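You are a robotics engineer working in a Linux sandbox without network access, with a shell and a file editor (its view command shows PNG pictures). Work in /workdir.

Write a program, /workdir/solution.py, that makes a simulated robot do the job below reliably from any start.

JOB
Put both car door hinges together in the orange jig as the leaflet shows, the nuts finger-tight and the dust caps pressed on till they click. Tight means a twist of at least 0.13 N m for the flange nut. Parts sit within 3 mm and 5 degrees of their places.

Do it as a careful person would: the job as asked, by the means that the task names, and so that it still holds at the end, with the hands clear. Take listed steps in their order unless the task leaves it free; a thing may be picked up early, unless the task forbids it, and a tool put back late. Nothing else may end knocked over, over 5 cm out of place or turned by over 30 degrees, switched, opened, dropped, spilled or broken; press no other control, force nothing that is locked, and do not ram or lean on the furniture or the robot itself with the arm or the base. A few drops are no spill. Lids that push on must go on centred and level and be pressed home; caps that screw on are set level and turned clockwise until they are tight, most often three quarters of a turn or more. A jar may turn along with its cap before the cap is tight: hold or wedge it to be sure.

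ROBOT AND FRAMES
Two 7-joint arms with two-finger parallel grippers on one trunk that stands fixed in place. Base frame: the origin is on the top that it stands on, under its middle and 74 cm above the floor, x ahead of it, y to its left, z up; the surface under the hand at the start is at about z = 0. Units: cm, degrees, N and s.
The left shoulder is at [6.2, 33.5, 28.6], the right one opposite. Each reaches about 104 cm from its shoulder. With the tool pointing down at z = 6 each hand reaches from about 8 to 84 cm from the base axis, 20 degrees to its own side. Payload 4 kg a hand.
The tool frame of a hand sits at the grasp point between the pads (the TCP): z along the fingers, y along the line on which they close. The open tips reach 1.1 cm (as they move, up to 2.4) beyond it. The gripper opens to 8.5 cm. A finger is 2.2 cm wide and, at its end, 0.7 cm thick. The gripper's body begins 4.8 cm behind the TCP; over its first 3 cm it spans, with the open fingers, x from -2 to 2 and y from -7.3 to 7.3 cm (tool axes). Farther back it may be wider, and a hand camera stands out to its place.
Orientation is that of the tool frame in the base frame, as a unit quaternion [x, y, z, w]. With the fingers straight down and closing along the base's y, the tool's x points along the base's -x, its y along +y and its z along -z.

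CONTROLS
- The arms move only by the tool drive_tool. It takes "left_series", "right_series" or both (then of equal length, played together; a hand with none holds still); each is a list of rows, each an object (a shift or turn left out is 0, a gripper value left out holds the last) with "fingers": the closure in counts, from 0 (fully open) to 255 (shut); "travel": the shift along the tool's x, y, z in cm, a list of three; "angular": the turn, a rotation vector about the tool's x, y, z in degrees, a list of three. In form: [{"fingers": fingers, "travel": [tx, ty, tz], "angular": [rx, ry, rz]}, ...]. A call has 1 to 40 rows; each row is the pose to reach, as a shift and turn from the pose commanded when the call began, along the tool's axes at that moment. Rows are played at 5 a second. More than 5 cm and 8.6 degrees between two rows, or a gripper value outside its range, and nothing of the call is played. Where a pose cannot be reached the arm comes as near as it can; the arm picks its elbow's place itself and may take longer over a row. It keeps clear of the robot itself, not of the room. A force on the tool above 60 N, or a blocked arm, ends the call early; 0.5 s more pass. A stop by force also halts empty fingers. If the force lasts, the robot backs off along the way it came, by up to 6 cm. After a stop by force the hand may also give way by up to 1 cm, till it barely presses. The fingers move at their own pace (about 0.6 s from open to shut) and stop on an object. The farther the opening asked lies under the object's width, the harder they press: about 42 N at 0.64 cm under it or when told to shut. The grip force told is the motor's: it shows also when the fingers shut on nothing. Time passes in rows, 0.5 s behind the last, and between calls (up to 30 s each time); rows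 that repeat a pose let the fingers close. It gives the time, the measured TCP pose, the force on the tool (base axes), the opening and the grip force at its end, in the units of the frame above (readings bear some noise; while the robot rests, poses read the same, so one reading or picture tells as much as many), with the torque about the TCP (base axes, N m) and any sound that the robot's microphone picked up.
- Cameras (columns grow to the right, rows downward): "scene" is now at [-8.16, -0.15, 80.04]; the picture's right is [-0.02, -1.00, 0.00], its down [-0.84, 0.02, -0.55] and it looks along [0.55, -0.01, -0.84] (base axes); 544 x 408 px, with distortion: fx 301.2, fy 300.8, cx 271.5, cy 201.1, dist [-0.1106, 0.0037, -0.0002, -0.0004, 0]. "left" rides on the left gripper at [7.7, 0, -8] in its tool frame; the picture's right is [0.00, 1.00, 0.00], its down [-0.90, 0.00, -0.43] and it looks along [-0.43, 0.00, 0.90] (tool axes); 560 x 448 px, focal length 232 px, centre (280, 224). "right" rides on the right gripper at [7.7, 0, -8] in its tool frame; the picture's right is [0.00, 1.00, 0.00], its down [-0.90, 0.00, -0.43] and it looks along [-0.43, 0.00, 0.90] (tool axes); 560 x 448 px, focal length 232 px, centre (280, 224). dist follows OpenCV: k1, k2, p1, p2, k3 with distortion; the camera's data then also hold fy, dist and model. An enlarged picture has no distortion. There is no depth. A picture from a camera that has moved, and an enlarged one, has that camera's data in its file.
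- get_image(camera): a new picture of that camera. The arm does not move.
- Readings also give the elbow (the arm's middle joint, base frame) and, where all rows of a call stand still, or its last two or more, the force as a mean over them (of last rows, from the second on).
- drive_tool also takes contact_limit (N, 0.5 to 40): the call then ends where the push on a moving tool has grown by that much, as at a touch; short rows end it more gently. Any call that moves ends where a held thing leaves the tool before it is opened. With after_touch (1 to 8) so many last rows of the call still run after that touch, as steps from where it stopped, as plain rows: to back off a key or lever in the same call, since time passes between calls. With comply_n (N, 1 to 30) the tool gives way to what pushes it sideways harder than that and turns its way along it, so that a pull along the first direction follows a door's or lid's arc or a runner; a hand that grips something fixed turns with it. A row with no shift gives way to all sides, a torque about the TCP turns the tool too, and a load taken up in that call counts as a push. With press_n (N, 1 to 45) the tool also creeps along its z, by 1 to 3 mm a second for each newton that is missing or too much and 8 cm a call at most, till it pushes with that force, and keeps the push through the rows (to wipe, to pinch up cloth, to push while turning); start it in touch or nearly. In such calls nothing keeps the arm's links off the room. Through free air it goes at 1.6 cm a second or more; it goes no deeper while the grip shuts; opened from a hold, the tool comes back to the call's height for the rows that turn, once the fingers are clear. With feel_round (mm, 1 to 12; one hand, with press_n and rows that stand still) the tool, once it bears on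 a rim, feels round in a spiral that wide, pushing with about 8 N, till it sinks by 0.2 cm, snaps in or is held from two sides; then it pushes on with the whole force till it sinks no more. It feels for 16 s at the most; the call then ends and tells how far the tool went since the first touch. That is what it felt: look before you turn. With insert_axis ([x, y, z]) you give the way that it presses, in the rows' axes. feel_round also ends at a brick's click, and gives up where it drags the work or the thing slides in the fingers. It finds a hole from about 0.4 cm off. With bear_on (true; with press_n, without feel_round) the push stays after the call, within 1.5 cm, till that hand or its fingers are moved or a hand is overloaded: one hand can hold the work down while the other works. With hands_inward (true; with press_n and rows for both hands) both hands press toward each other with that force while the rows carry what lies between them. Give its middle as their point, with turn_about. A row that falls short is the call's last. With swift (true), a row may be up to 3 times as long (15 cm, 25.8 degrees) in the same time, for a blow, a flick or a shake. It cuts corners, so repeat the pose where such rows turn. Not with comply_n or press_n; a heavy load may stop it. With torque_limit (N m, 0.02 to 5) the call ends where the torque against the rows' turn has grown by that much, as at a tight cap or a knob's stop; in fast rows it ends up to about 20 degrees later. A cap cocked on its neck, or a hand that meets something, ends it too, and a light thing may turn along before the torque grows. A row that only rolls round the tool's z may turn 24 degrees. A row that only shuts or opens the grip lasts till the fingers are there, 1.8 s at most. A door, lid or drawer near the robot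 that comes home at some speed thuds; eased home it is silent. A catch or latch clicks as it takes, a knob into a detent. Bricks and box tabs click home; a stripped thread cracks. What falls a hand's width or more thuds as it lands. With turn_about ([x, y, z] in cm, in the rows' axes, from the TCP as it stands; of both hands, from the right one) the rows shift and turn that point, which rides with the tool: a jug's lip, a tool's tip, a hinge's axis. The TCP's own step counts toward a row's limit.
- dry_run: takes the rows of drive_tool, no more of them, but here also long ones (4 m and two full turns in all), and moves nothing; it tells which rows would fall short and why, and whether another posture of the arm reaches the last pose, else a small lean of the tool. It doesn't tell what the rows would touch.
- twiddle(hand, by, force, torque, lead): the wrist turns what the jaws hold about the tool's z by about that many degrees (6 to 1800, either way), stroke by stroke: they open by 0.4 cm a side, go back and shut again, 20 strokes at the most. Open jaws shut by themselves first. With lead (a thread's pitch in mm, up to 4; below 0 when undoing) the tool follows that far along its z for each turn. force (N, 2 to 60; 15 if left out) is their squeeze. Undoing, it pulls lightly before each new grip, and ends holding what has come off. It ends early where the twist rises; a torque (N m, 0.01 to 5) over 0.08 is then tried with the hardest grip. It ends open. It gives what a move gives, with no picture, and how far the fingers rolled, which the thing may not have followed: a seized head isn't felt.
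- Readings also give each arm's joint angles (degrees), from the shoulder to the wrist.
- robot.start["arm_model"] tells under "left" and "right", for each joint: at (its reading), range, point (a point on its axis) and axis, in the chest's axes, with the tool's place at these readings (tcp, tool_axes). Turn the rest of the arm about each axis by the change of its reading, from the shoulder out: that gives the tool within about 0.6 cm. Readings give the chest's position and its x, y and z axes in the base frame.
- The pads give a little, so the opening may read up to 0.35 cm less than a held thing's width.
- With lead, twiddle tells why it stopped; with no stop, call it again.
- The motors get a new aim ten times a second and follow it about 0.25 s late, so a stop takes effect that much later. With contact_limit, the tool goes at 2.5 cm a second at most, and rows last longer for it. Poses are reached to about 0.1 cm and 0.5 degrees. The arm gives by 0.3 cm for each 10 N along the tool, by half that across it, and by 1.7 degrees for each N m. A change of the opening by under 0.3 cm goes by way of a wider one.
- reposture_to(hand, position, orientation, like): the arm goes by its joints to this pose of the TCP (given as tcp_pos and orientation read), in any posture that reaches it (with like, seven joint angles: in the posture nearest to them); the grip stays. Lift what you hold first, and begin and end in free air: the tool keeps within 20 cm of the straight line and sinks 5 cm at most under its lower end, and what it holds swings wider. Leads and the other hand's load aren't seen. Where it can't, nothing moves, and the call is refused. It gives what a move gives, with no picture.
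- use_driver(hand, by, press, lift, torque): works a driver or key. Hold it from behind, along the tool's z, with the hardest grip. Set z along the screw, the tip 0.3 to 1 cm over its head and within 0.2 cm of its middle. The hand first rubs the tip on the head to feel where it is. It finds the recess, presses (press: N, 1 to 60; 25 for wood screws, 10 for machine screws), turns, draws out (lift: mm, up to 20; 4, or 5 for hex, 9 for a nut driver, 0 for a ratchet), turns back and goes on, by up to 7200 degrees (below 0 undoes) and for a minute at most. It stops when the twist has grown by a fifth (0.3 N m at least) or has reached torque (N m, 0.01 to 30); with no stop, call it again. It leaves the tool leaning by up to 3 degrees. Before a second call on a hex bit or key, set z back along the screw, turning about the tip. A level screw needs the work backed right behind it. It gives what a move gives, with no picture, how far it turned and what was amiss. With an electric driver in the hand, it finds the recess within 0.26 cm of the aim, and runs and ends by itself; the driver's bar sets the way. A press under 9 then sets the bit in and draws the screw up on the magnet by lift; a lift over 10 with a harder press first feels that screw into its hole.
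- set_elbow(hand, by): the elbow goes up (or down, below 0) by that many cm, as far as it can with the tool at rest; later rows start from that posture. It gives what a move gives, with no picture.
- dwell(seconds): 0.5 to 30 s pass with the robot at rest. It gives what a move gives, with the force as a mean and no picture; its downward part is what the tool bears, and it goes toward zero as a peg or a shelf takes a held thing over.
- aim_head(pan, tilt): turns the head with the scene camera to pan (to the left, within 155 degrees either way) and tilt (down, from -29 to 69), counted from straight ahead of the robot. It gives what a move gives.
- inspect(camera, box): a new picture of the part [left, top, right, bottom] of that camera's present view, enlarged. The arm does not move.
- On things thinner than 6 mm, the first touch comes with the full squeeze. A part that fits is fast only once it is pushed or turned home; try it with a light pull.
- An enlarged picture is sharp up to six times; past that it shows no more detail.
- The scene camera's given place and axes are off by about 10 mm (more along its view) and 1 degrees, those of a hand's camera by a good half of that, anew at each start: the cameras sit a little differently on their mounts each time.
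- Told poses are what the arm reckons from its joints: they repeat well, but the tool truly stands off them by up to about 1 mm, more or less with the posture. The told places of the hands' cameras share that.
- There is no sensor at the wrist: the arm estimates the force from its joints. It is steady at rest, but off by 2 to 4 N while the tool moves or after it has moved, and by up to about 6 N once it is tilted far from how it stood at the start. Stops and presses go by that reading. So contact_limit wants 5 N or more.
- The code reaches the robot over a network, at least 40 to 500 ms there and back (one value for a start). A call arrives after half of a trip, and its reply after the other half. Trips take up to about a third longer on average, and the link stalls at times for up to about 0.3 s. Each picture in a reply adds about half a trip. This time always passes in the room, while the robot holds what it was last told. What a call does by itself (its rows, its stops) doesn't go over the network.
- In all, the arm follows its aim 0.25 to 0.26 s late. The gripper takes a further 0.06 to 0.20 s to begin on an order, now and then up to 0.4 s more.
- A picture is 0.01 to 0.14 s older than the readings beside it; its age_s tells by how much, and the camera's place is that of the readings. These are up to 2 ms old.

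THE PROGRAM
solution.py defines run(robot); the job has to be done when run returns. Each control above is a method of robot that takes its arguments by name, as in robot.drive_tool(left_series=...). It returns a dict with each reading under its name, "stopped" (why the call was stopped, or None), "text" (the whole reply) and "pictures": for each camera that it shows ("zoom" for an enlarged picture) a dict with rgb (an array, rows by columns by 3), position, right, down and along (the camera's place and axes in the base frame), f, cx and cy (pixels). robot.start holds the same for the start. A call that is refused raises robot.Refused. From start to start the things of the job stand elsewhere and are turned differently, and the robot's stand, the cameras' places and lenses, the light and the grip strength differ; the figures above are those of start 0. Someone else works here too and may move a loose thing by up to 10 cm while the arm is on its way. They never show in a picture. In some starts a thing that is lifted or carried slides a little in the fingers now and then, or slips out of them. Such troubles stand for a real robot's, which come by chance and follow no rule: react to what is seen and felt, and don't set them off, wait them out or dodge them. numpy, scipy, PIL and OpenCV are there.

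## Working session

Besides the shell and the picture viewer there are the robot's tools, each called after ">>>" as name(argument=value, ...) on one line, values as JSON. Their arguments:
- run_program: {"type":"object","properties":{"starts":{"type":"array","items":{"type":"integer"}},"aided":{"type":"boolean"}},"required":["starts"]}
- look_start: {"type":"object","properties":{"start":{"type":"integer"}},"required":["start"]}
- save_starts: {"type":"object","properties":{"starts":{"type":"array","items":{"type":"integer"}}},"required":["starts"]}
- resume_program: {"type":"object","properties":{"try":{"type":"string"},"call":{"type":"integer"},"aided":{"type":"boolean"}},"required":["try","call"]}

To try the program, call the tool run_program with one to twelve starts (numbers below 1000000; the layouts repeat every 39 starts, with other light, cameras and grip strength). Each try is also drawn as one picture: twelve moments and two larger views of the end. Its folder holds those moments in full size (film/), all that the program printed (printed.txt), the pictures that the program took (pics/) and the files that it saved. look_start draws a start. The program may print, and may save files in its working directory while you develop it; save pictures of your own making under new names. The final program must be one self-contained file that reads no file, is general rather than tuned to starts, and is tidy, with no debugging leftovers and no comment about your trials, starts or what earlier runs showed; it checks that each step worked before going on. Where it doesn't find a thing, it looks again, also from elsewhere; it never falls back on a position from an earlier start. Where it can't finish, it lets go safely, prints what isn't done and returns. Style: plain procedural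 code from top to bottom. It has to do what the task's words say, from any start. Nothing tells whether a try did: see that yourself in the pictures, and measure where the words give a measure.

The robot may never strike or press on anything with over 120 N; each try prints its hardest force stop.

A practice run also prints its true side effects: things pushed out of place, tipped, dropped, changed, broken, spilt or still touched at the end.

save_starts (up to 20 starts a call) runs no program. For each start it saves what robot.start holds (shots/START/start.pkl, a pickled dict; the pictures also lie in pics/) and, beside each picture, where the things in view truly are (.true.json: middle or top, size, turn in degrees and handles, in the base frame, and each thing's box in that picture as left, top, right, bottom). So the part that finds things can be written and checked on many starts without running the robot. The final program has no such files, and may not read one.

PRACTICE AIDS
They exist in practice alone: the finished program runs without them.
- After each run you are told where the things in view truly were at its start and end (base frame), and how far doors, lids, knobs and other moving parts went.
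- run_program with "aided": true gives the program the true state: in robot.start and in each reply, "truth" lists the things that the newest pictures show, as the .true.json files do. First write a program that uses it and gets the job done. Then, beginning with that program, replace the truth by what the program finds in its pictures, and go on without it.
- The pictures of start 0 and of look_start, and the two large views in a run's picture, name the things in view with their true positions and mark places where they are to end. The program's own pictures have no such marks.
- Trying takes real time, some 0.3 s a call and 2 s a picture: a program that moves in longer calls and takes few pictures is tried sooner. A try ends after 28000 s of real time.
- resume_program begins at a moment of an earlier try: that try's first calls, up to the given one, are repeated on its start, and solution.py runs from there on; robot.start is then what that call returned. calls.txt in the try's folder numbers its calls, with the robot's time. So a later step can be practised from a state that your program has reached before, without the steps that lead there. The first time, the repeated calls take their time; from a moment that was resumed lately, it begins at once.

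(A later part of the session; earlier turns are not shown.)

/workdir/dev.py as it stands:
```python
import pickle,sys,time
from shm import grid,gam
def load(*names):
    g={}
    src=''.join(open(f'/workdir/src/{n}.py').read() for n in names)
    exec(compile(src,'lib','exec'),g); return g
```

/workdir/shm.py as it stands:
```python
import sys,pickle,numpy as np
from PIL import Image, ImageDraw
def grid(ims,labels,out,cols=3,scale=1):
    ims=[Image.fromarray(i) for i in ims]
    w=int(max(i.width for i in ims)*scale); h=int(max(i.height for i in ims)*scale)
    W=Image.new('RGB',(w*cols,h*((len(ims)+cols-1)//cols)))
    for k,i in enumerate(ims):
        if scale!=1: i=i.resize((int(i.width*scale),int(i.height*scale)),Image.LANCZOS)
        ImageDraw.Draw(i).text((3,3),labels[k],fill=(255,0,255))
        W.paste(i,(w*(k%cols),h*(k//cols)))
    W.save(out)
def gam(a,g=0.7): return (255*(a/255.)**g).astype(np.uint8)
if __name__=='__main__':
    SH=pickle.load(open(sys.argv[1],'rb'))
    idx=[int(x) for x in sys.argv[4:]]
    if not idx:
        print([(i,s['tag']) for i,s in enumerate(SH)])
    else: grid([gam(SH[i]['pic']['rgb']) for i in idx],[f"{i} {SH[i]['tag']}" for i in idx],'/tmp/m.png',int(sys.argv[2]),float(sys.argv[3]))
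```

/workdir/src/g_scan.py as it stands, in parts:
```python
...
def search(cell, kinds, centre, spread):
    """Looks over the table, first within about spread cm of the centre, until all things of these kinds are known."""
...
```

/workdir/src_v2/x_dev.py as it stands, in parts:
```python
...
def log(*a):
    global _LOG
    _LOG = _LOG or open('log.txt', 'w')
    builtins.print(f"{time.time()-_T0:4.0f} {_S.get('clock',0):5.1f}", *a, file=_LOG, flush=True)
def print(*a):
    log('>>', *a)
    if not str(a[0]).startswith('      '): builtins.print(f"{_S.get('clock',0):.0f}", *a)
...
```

```bash
cd /workdir && cat t_scan.py t_fit.py t_plan.py; ls runs
```

```text
import pickle,glob,numpy as np,sys,cv2,time
from dev import *
g=load('a_base','b_forms','c_vision','d_find','e_arm','g_scan'); globals().update(g)
KIND={'body leaf':'body','blue dotted door leaf':'blue','yellow dotted door leaf':'yellow','flanged bush':'bush','flange nut':'nut','dust cap':'cap','peg board':'board'}
def rebuild(cell,v):
    w=v['view']; cell['told']=v['told']
    P=w['pose']
    view=view_of(dict(rgb=w['rgb'],position=P[:3,3],right=P[:3,0],down=P[:3,1],along=P[:3,2],f=w['f'],cx=w['centre'][0]+.5,cy=w['centre'][1]+.5))
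    return view|dict(hand=w['hand'],covers=robot_covers(cell))
def newcell(d):
    th=[dict(t) for t in d['things']]
    return dict(lost={},unexplained=[],things=th,jig=[t for t in th if t['kind']=='jig'][0],tone=d['tone'],table=d.get('table',np.array([[-65,-33],[65,52.]])))
def draw(cell,view,fails=()):
    im=cv2.resize(gam(view['rgb']),None,fx=1,fy=1)
    for t in cell['things']:
        if t['kind'] in STOCK:
            pts,_=outline(view,FORMS[t['kind']],t['pose'])
            if len(pts)==0: continue
            uv=project(view,carry(t['pose'],pts))
            for u,v in uv[::2]: im[int(round(v)),int(round(u))]=(0,255,0)
            cv2.putText(im,f"{t['kind']} {t.get('share',0):.2f} {lean(t['pose']):.0f}",(int(uv[:,0].min()),int(uv[:,1].min())-3),0,0.4,(255,255,0))
    for s in fails:
        u,v=project(view,s); cv2.circle(im,(int(u),int(v)),9,(255,0,0),1)
    return im
def compare(cell,truth):
    out=[]; used=set()
    for t in truth:
        if t['name'] not in KIND: continue
        k=KIND[t['name']]; c=[x for x in loose(cell,k) if norm(middle(k,x['pose'])[:2]-t['centre'][:2])<1.2]
        if not c: out.append(f"MISS {k}{t['centre']}"); continue
        x=c[0]; used.add(id(x)); e=middle(k,x['pose'])-t['centre']
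        dy=wrap(heading(x['pose'])-t['yaw']-(30 if k=='nut' else 0),60 if k=='nut' else 360) if k not in('cap','bush') else 0
        tl=180-t['tilt'] if k=='bush' else t['tilt']
        bad=norm(e[:2])>0.25 or abs(e[2])>0.2 or abs(dy)>4 or abs(lean(x['pose'])-tl)>8
        out.append(f"{'BAD ' if bad else ''}{k} {x['share']:.2f}"+(f" e{e.round(2)} y{dy:.0f} t{lean(x['pose']):.0f}/{tl}" if bad else f" {norm(e[:2])*10:.1f}"))
    out+=[f"FALSE {x['kind']}{x['pose'][:3,3].round(1)} {x['share']:.2f}" for x in loose(cell) if id(x) not in used]
    return '; '.join(out)
if __name__=='__main__':
  for s in sys.argv[2:]:
    d=pickle.load(open(glob.glob(f'runs/01[34]_start{s}/col.pkl')[-1],'rb')); cell=newcell(d); ims=[]; T=[]
    for v in d['views']:
        if v['tag']=='cal' and 'k' not in sys.argv[1]: continue
        if v['tag'] not in('survey','cal') and 'c' not in sys.argv[1]: continue
        if v['tag'] not in('survey','cal') and last in('survey','cal'): print(s,'SURVEY',compare(cell,d['all']))
        view=rebuild(cell,v); t=time.time(); scan(cell,view); f=cell['unexplained']; T.append(round(time.time()-t,1)); ims.append(draw(cell,view,f)); last=v['tag']
    print(s,compare(cell,d['all']),T)
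    grid(ims[:6],['']*6,f'/tmp/s{s}.png',3,1)
    if ims[6:]: grid(ims[6:],['']*30,f'/tmp/c{s}.png',4,0.8)
from t_view import *
import re
for run in sys.argv[1:]:
    for m in re.finditer(r'VIEW (\d+) call (\d+) (insert|in_place|confirm)',open(glob.glob(f'runs/{run}*/log.txt')[-1]).read()):
        cell,view,d=get(run,int(m[1])); hand=view['hand']; T=tool(cell,hand); cell['trim']={hand:np.eye(4)}; t=time.time()
        side=1 if carry(inv(cell['jig']['pose']),T[:3,3])[0]>0 else -1
        if m[3]=='insert':
            job=cell['held']; kind=job['part']['kind']; h0=job['hold']
            sight_held(cell,view); sight_pin(cell,view,side,(FORMS[kind],T@job['hold'],0.1)); h=job['hold']
            print(run[-2:],m[1],hand,kind,'held',(middle(kind,h)-middle(kind,h0)).round(2),rotvec(h@inv(h0)).round(1),'trim',cell['trim'][hand][0,3].round(2),'pin',fitted(cell,side) and carry(inv(cell['jig']['pose']@shift(side*PIN[0],PIN[1])),fitted(cell,side)[0]['pose'][:3,3])[:2].round(2),f'{time.time()-t:.1f}s')
        else:
            if m[3]=='in_place': cell['things']=without(cell['things'],fitted(cell,side)[-1]); view['pose']=view['pose']@shift(-0.1*HANDS[hand])
            n=len(fitted(cell,side)); kind,place=STEPS[n][1][side>0],STEPS[n][2]
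            sight_pin(cell,view,side,(FORMS[kind],seat(cell,side,place),0.1)); goal=seat(cell,side,place); p=sight_fitted(cell,view,kind,goal)
            txt='None' if p is None else f"{(inv(goal)@p)[:3,3].round(2)} lean {lean(inv(goal)@p):.1f} s {support(view,FORMS[kind],p,screens(cell['things'],goal[:3,3]))[0]:.2f}"
            t=time.time()-t; nxt=''
            if p is not None and n<5:
                cell['things'].append(dict(kind=kind,pose=p,side=side)); k2=STEPS[n+1][1][side>0]; g2=seat(cell,side,STEPS[n+1][2]); q=sight_fitted(cell,view,k2,g2)
                nxt='' if q is None else f"FALSE {k2} {(inv(g2)@q)[:3,3].round(2)} {lean(inv(g2)@q):.0f} {support(view,FORMS[k2],q,screens(cell['things'],goal[:3,3]))[0]:.2f}"
            print('     ',m[1],kind,txt,f'{t:.1f}s',nxt)
import pickle,glob,json,numpy as np,sys,time
from dev import *
g=load('a_base','b_forms','c_vision','d_find','e_arm','g_scan','h_plan'); globals().update(g)
KIND={'body leaf':'body','blue dotted door leaf':'blue','yellow dotted door leaf':'yellow','flanged bush':'bush','flange nut':'nut','dust cap':'cap','peg board':'board'}
J=pickle.load(open('jigs.pkl','rb'))
def world(s):
    T=[]
    for f in glob.glob(f'shots/{s}/pics/*.true.json')+glob.glob(f'shots/{s}/*.true.json'):
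        for t in json.load(open(f))['things']:
            if all(t['name']!=u['name'] or norm(np.subtract(t['centre'],u['centre']))>1 for u in T): T.append(t)
    jig=J[s]; jig=shift(*jig[:2,3])@turn(z=heading(jig))
    cell=dict(things=[dict(kind='post', pose=np.eye(4))] + [dict(kind='base', pose=shift(*shoulder(hand)[:2])) for hand in HANDS],working=None,failed=[],unexplained=[],table=np.array([[-65,-33],[65,52.]]),told={})
    cell['jig']=dict(kind='jig',pose=jig); wall=jig@shift(y=52)
    cell['things']+=[cell['jig'],dict(kind='wall',pose=wall)]
    cell['hands']=[hand for hand in HANDS if carry(inv(wall), shoulder(hand))[1] < -18]
    for h in HANDS:
        cell['told'][h+'_tcp_pos']=parked(h)[:3,3]; cell['told'][h+'_orientation']=Rotation.from_matrix(parked(h)[:3,:3]).as_quat()
    for t in T:
        if t['name']=='leaflet': cell['things'].append(dict(kind='leaflet',pose=shift(*t['centre'][:2])@turn(z=t['yaw'])))
        if t['name'] not in KIND: continue
        k=KIND[t['name']]; tl=180-t['tilt'] if k=='bush' else t['tilt']
        R=turn(z=t['yaw']+(30 if k=='nut' else 0))@turn(x=tl)
        if 10<tl<170:
            d=carry(inv(jig),t['centre']); R=turn(z=heading(jig)+(0 if d[1]<0 and abs(d[0])<12 else 90*np.sign(d[0])))@turn(x=tl)
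        P=shift(*t['centre'])@R@shift(*-middle(k,np.eye(4)))
        low=carry(P,FORMS[k]['hull'])[:,2].min(); P=shift(z=min((0,.77,1.02,1.55),key=lambda z:abs(z-low))-low)@P
        cell['things'].append(dict(kind=k,pose=P))
    for b in loose(cell,'bush'):
        for bo in loose(cell,'board'):
            for x,y in PEGS:
                q=carry(bo['pose'],(x,y,0))
                if norm(q[:2]-b['pose'][:2,3])<.5: b['pose'][:2,3]=q[:2]
    return cell
if __name__=='__main__':
  for s in map(int,sys.argv[1:]):
    cell=world(s); out=[]; t0=time.time()
    for name,kinds,place in STEPS:
        for side,kind in zip((-1,1),kinds):
            goal=seat(cell,side,place)
            parts=sorted(loose(cell,kind),key=lambda p:(p['pose'][2,2]*goal[2,2]<.9,norm(p['pose'][:3,3]-goal[:3,3])))
            if kind=='bush': parts=[p for p in parts if p['pose'][2,2]*goal[2,2]>.9]
            if not parts: out.append(kind+':-'); cell['things'].append(dict(kind=kind,pose=goal,side=side)); continue
            part=parts[0]; txt=kind+':'
            for k in range(5):
                job=plan_fit(cell,part,goal)
                if job: txt+=f"{job['hand'][0]}{job['cost']:.0f}"+(f"w{job['width']}" if job['width'] not in(.58,.6,1.58,2.38,1.7,2.49) else '')+('t' if job['gap']-job['width']<.7 else ''); break
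                job=plan_hop(cell,part,goal[2,:3])
                if not job: txt+='FAIL'; break
                P=job['place']@job['hold']; low=carry(P,FORMS[kind]['hull'])[:,2].min(); part['pose']=shift(z=-low)@P
                txt+=f"[{job['hand'][0]}{job['cost']:.0f} w{job['width']} {180-lean(job['grasp']):.0f}/{180-lean(job['place']):.0f} d{low:.1f}]"
            part['pose']=goal; part['side']=side; out.append(txt)
    print(s,' '.join(out),f'{time.time()-t0:.0f}s',flush=True)
002_start7
004_start7
005_start7
006_start7
007_start7
008_start7
009_start7
010_start7
011_start7
012_start21
012_start26
012_start28
012_start9
013_start26
013_start9
014_start39
014_start40
014_start43
014_start45
014_start49
014_start60
014_start67
014_start75
015_start64
015_start70
016_start70
017_start70
018_start70
019_start114
019_start78
019_start84
019_start99
020_start123
020_start134
020_start138
020_start143
```

```bash
cd /workdir && grep -n "VIEW" runs/020_start138/log.txt | awk -F: '$1>380' | head -60; cat dev.py
```

```text
385:1139 879.4 VIEW 46 call 325 insert left 9
394:1149 886.6 VIEW 47 call 332 insert left 9
405:1165 897.9 VIEW 48 call 341 confirm left 14
414:1177 908.1 VIEW 49 call 348 confirm left 14
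429:1196 926.5 VIEW 50 call 360 look_again left 18
438:1208 937.8 VIEW 51 call 368 insert left 9
449:1223 949.5 VIEW 52 call 377 confirm left 14
455:1231 959.1 VIEW 53 call 382 look_again right 18
467:1241 972.3 VIEW 54 call 391 look_again right 18
471:1246 976.8 VIEW 55 call 394 look_again right 18
475:1251 981.9 VIEW 56 call 397 look_again right 18
479:1257 987.4 VIEW 57 call 400 look_again right 18
483:1263 993.0 VIEW 58 call 403 look_again right 18
487:1269 998.9 VIEW 59 call 406 look_again right 18
491:1275 1004.0 VIEW 60 call 409 look_again right 18
495:1280 1009.4 VIEW 61 call 412 look_again right 18
499:1286 1014.6 VIEW 62 call 415 look_again right 18
503:1291 1020.0 VIEW 63 call 418 look_again right 18
509:1298 1026.1 VIEW 64 call 422 look_again right 18
513:1303 1031.1 VIEW 65 call 425 look_again right 18
517:1309 1036.6 VIEW 66 call 428 look_again right 18
521:1314 1042.4 VIEW 67 call 431 look_again right 18
525:1319 1047.5 VIEW 68 call 434 look_again right 18
529:1325 1052.8 VIEW 69 call 437 look_again right 18
544:1345 1072.8 VIEW 70 call 450 look_again right 18
546:1348 1072.8 VIEW 71 call 451 look_again right 60
550:1353 1077.9 VIEW 72 call 454 look_again right 18
554:1363 1085.1 VIEW 73 call 457 look_again right 18
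570:1407 1121.3 VIEW 74 call 472 look_again left 18
585:1433 1146.5 VIEW 75 call 485 look_again left 18
594:1443 1158.0 VIEW 76 call 493 insert left 9
603:1453 1165.2 VIEW 77 call 500 insert left 9
614:1472 1177.4 VIEW 78 call 509 confirm left 14
import pickle,sys,time
from shm import grid,gam
def load(*names):
    g={}
    src=''.join(open(f'/workdir/src/{n}.py').read() for n in names)
    exec(compile(src,'lib','exec'),g); return g
```

```bash
cd /workdir && export OMP_NUM_THREADS=1 OPENBLAS_NUM_THREADS=1 && python3 t_view.py n 020_start138:46 020_start138:47 020_start138:48 020_start138:49 020_start138:51 020_start138:52 && sed -n 378,450p runs/020_start138/log.txt | sed 's/J \[[^]]*\]//' | cut -c1-220
```

```text
1128 868.3   plan cap [12.33, -6.64, -0.0] h0 l0 left cost 0.6 w2.49 g3.39 tilt 0/0 True
1129 870.4 drive l 5  [12.34, -6.67, 7.36] F [2.0, -2.0, 1.0] g 3.37   
1132 873.9 drive l 15 {'contact_limit': 8} [12.29, -6.68, 2.92] F [1.0, 0.0, 3.0] g 3.37   
1132 873.9   lower -> 0.06 [-0.04, -0.04]
1133 875.1 drive l 1  [12.29, -6.68, 2.93] F [1.0, 1.0, 2.0] g 2.48   
1135 876.3 drive l 3  [12.29, -6.6, 6.96] F [0.0, 0.0, -0.0] g 2.48   
1138 879.4 drive l 12  [28.78, 10.04, 11.87] F [2.0, -2.0, 0.0] g 2.48   
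1139 879.4 VIEW 46 call 325 insert left 9
1139 879.4   held  [-0.05, 0.0, 0.07] [-0.0, -0.0, -0.0] trim -0.05
1140 879.4   pin [-0.09, 0.08] 0.5
1141 880.6 drive l 1  [28.8, 9.99, 11.27] F [3.0, -2.0, -0.0] g 2.48   
1142 881.4 drive l 1  [28.81, 9.99, 10.62] F [2.0, -0.0, 2.0] g 2.48   
1145 883.8 drive l 10 {'contact_limit': 8} [28.95, 9.9, 9.23] F [2.0, -1.0, -0.0] g 2.48  STOP stopped in row 9 (left hand): the force on the tool changed by as much as was asked 
1145 883.8   lower -> 0.47 [0.15, -0.11]
1146 885.1 drive l 4  [28.9, 9.96, 11.91] F [0.0, -2.0, 0.0] g 2.48   
1148 886.6 drive l 4  [28.78, 10.07, 11.87] F [1.0, -1.0, -0.0] g 2.48   
1149 886.6 VIEW 47 call 332 insert left 9
1149 886.6   held  [-0.07, -0.0, 0.07] [0.0, -0.0, 0.0] trim 0.0
1150 886.6   pin [-0.08, 0.08] 0.5
1151 888.0 drive l 1  [28.79, 10.02, 11.24] F [0.0, -3.0, 0.0] g 2.48   
1152 888.7 drive l 1  [28.89, 10.01, 10.66] F [-1.0, -1.0, 1.0] g 2.48   
1155 891.2 drive l 10 {'contact_limit': 8} [28.93, 9.97, 9.16] F [2.0, -0.0, 1.0] g 2.48  STOP stopped in row 9 (left hand): the force on the tool changed by as much as was asked 
1155 891.2   lower -> 0.33 [0.06, -0.04]
1159 893.8 drive l 10 {'press_n': 18} [29.12, 9.96, 8.63] F [2.0, 2.0, 18.0] g 2.48   
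1162 895.3 drive l 1  [29.11, 9.97, 8.64] F [2.0, -2.0, 1.0] g 3.37   
1163 896.2 drive l 2  [28.92, 9.93, 12.01] F [1.0, -2.0, -0.0] g 3.37   
1164 897.9 drive l 5  [28.77, 10.09, 16.53] F [1.0, -1.0, 0.0] g 8.48   
1165 897.9 VIEW 48 call 341 confirm left 14
1165 897.9   pin [-0.09, 0.04] 0.6
1165 897.9   fitted cap [0.07, 0.33, -0.0] lean 0.1 s 0.61
1167 900.0 drive l 5  [29.07, 9.92, 12.18] F [1.0, -1.0, 0.0] g 0.0   
1169 902.5 drive l 11 {'contact_limit': 8} [29.03, 9.94, 10.12] F [-0.0, -0.0, 0.0] g 0.0  STOP stopped in row 10 (left hand): the force on the tool changed by as much as was asked 
1169 902.5   lower -> 0.4 [-0.01, -0.01]
1173 905.0 drive l 10 {'press_n': 30} [29.04, 9.88, 10.05] F [-4.0, 3.0, 30.0] g 0.0   
1175 906.4 drive l 4  [29.04, 9.89, 12.83] F [2.0, 1.0, -1.0] g 0.0   
1177 908.1 drive l 5  [28.78, 10.06, 16.52] F [1.0, -3.0, -1.0] g 8.52   
1177 908.1 VIEW 49 call 348 confirm left 14
1178 908.1   pin [-0.11, 0.08] 0.5
1178 908.1   fitted cap [0.11, 0.31, -0.0] lean 0.1 s 0.61
1179 910.0 drive l 5  [29.16, 10.01, 13.16] F [1.0, -2.0, 0.0] g 3.64   
1182 913.6 drive l 15 {'contact_limit': 8} [29.17, 9.94, 8.66] F [1.0, -2.0, 2.0] g 3.64   
1182 913.6   lower -> -0.04 [-0.02, -0.0]
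1184 914.6 drive l 1  [29.17, 9.94, 8.66] F [0.0, -1.0, 2.0] g 2.48   
1186 916.1 drive l 5  [29.16, 9.94, 13.0] F [1.0, -3.0, -0.0] g 2.48   
1189 919.1 drive l 11  [35.48, -15.04, 7.86] F [-0.0, 0.0, 2.0] g 2.48   
1193 922.9 drive l 16 {'contact_limit': 6} [35.49, -15.12, 3.16] F [-1.0, -1.0, 3.0] g 2.48   
1193 922.9   lower -> 0.16 [0.01, -0.05]
1193 923.9 drive l 1  [35.45, -15.09, 2.93] F [1.0, -1.0, 0.0] g 3.37   
1194 924.9 drive l 2  [35.45, -15.09, 6.96] F [1.0, 1.0, 0.0] g 3.37   
1194 924.9   plan cap [35.37, -15.0, 0.0] h30 l0 left cost 0.6 w2.49 g3.39 tilt 0/0 True
1195 926.5 drive l 5  [35.41, -15.01, 10.8] F [1.0, -1.0, 0.0] g 8.52   
1196 926.5 VIEW 50 call 360 look_again left 18
1196 926.5   scan: board0.76 board0.64 cap0.00 cap0.73 odd []
1196 926.5   plan cap [35.12, -14.93, -0.0] h0 l0 left cost 0.6 w2.49 g3.39 tilt 0/0 True
1198 928.9 drive l 5  [35.09, -14.9, 7.35] F [0.0, -2.0, 2.0] g 3.32   
1201 932.4 drive l 15 {'contact_limit': 8} [35.09, -14.96, 2.87] F [0.0, -3.0, 3.0] g 3.32   
1201 932.4   lower -> 0.01 [-0.03, -0.03]
1202 933.6 drive l 1  [35.09, -14.95, 2.86] F [1.0, -3.0, 3.0] g 2.48   
1203 934.7 drive l 2  [35.11, -14.95, 6.88] F [2.0, -3.0, -2.0] g 2.48   
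1207 937.8 drive l 12  [28.75, 10.01, 11.87] F [0.0, -2.0, 1.0] g 2.48   
1208 937.8 VIEW 51 call 368 insert left 9
1208 937.8   held  [-0.09, -0.0, 0.07] [0.0, -0.0, 0.0] trim 0.02
1208 937.8   pin [-0.05, 0.03] 0.8
1209 939.0 drive l 1  [28.76, 10.01, 11.29] F [2.0, -2.0, 1.0] g 2.48   
1210 939.8 drive l 1  [28.77, 10.01, 10.65] F [1.0, -2.0, 0.0] g 2.48   
1213 942.4 drive l 10 {'contact_limit': 8} [28.75, 9.96, 8.76] F [2.0, 0.0, 2.0] g 2.48   
1213 942.4   lower -> -0.0 [-0.04, -0.04]
1218 945.0 drive l 10 {'press_n': 18} [28.7, 9.95, 8.54] F [-2.0, 3.0, 17.0] g 2.48   heard: snap
1220 946.9 drive l 1  [28.68, 9.96, 8.53] F [2.0, -1.0, 2.0] g 3.37   
1221 947.8 drive l 2  [28.76, 9.96, 11.94] F [1.0, -1.0, 0.0] g 3.37   
1222 949.5 drive l 5  [28.76, 10.09, 16.49] F [0.0, -1.0, 1.0] g 8.52   
1223 949.5 VIEW 52 call 377 confirm left 14
1223 949.5   pin [-0.13, 0.09] 0.3
```

View /tmp/m.png

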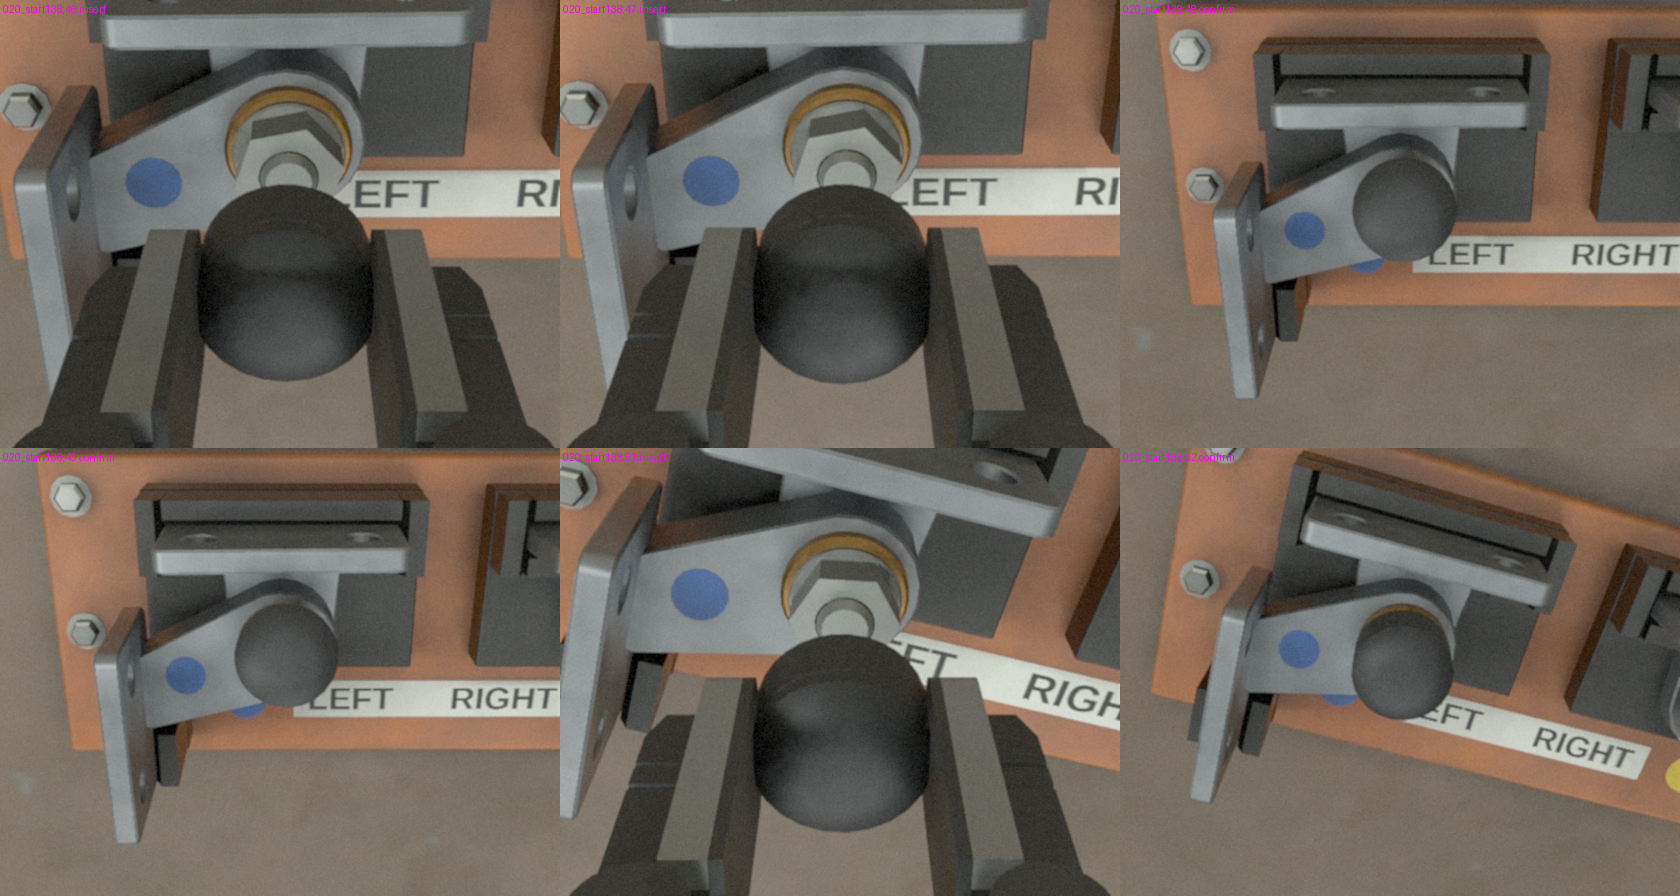

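```bash
cd /workdir && cat > st.py <<'EOF'
import sys,re,glob
for f in sorted(sum([glob.glob(f'runs/{a}*/log.txt') for a in sys.argv[1:]],[])):
    out=[];kind=None;ins=False
    for l in open(f):
        m=re.search(r'INSTALL (\w+)',l)
        if m: kind=m[1]; out.append('| '+kind)
        if 'VIEW' in l: ins=' insert ' in l
        m=re.search(r'lower -> (\S+)',l)
        if m and ins: out.append(m[1])
        if 'feel_round' in l: out.append('F')
        if 'heard: snap' in l: out.append('snap')
        if '>> Trying' in l: out.append('!')
    print(f.split('/')[1],' '.join(out))
EOF
python3 st.py 015 016 017 018 019 020
```

```text
015_start64 | body 0.17 | body 0.12 | bush 0.02 | bush 0.15 | blue 0.16 | yellow 0.03 | bush 1.04 F | bush 0.24 | nut 0.21 | nut 0.14 | cap -0.01 snap | cap 0.32
015_start70 | body 0.16 | body 0.16 | bush 0.19 | bush 0.14 | blue 0.11 | yellow 0.07 | bush 0.23 | bush 0.24 | nut 0.17 | nut 0.08 | cap 0.05 snap | cap 0.46 F
017_start70 0.02 snap
018_start70 | cap -0.04 snap
019_start114 | body 0.11 | body 0.82 F | bush 0.03 | bush ! ! 0.05 | blue ! 0.09 | yellow 0.08 | bush 0.22 | bush 0.23 | nut 0.14 | nut 0.07 | cap -0.04 snap | cap 0.03 snap
019_start78 | body ! 0.13 | body 0.14 | bush 0.12 | bush ! 0.0 | blue 0.13 | yellow 0.01 | bush 0.52 | bush ! 0.19 | nut ! 0.18 0.19 | nut ! ! ! ! ! ! ! ! ! ! ! !
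019_start84 | body ! 0.12 | body 0.08 | bush ! 0.05 | bush 0.05 | blue 0.13 | yellow ! 0.14 | bush 0.18 | bush 0.23 | nut 0.1 ! ! ! 0.26 | nut ! ! ! 0.15 | cap -0.03 snap 1.26 1.19 F 1.16 1.2 F 1.0 ! 0.05 1.22 1.21 F 1.15 1.2 F 1.08 ! 0.05 1.24 1.23 F 1.11 1.14 F 1.02 ! -0.0 1.26 1.21 F 1.16 1.19 F 1.09 ! 0.05 1.19 1.16 F 1.07 1.14 F 0.99 ! -0.05 1.29 1.24 F 1.13 1.24 F 1.0 ! -0.04 1.23 1.16 F 1.15 1.13 F 1.05 ! -0.02 1.31 1.24 F 1.13 1.16 F 1.04 ! -0.06 1.29 1.19 F 1.12 1.21 F 1.04 ! -0.03 1.26 1.16 F 1.05 1.11 F 0.97 ! 0.01 1.29 1.23 F 1.17 1.23 F 1.09 ! -0.03
019_start99 | body 0.12 | body 0.15 | bush ! ! ! ! ! ! ! ! ! ! ! !
020_start123 | body 1.16 F | body 0.13 | bush 0.04 | bush 0.03 | blue 0.12 | yellow 0.11 | bush 0.22 | bush 0.19 | nut ! 0.14 | nut 0.08 | cap 0.25 snap | cap -0.0 snap
020_start134 | body 0.11 | body 0.07 | bush 0.08 | bush ! ! ! ! ! ! ! ! ! ! ! !
020_start138 | body 0.1 | body 0.02 | bush 0.03 | bush 0.07 | blue 0.02 | yellow 0.08 | bush 0.17 | bush 0.18 | nut 0.14 | nut 0.1 | cap 0.47 0.33 -0.0 snap | cap ! ! 0.42 0.32 snap
020_start143 | body 0.11 | body 0.1 | bush 0.1 | bush 0.07 | blue 0.05 | yellow 0.07 | bush 0.18 | bush 0.2 | nut 0.1 | nut 0.18 | cap 0.37 snap | cap 0.02 snap
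```

```bash
cd /workdir && export OMP_NUM_THREADS=1 OPENBLAS_NUM_THREADS=1 && python3 t_view.py n 020_start138:53 020_start138:54 020_start138:55 020_start138:56 020_start138:69 020_start138:70 020_start138:71 020_start138:72 020_start138:74
```

```text
(no output)
```

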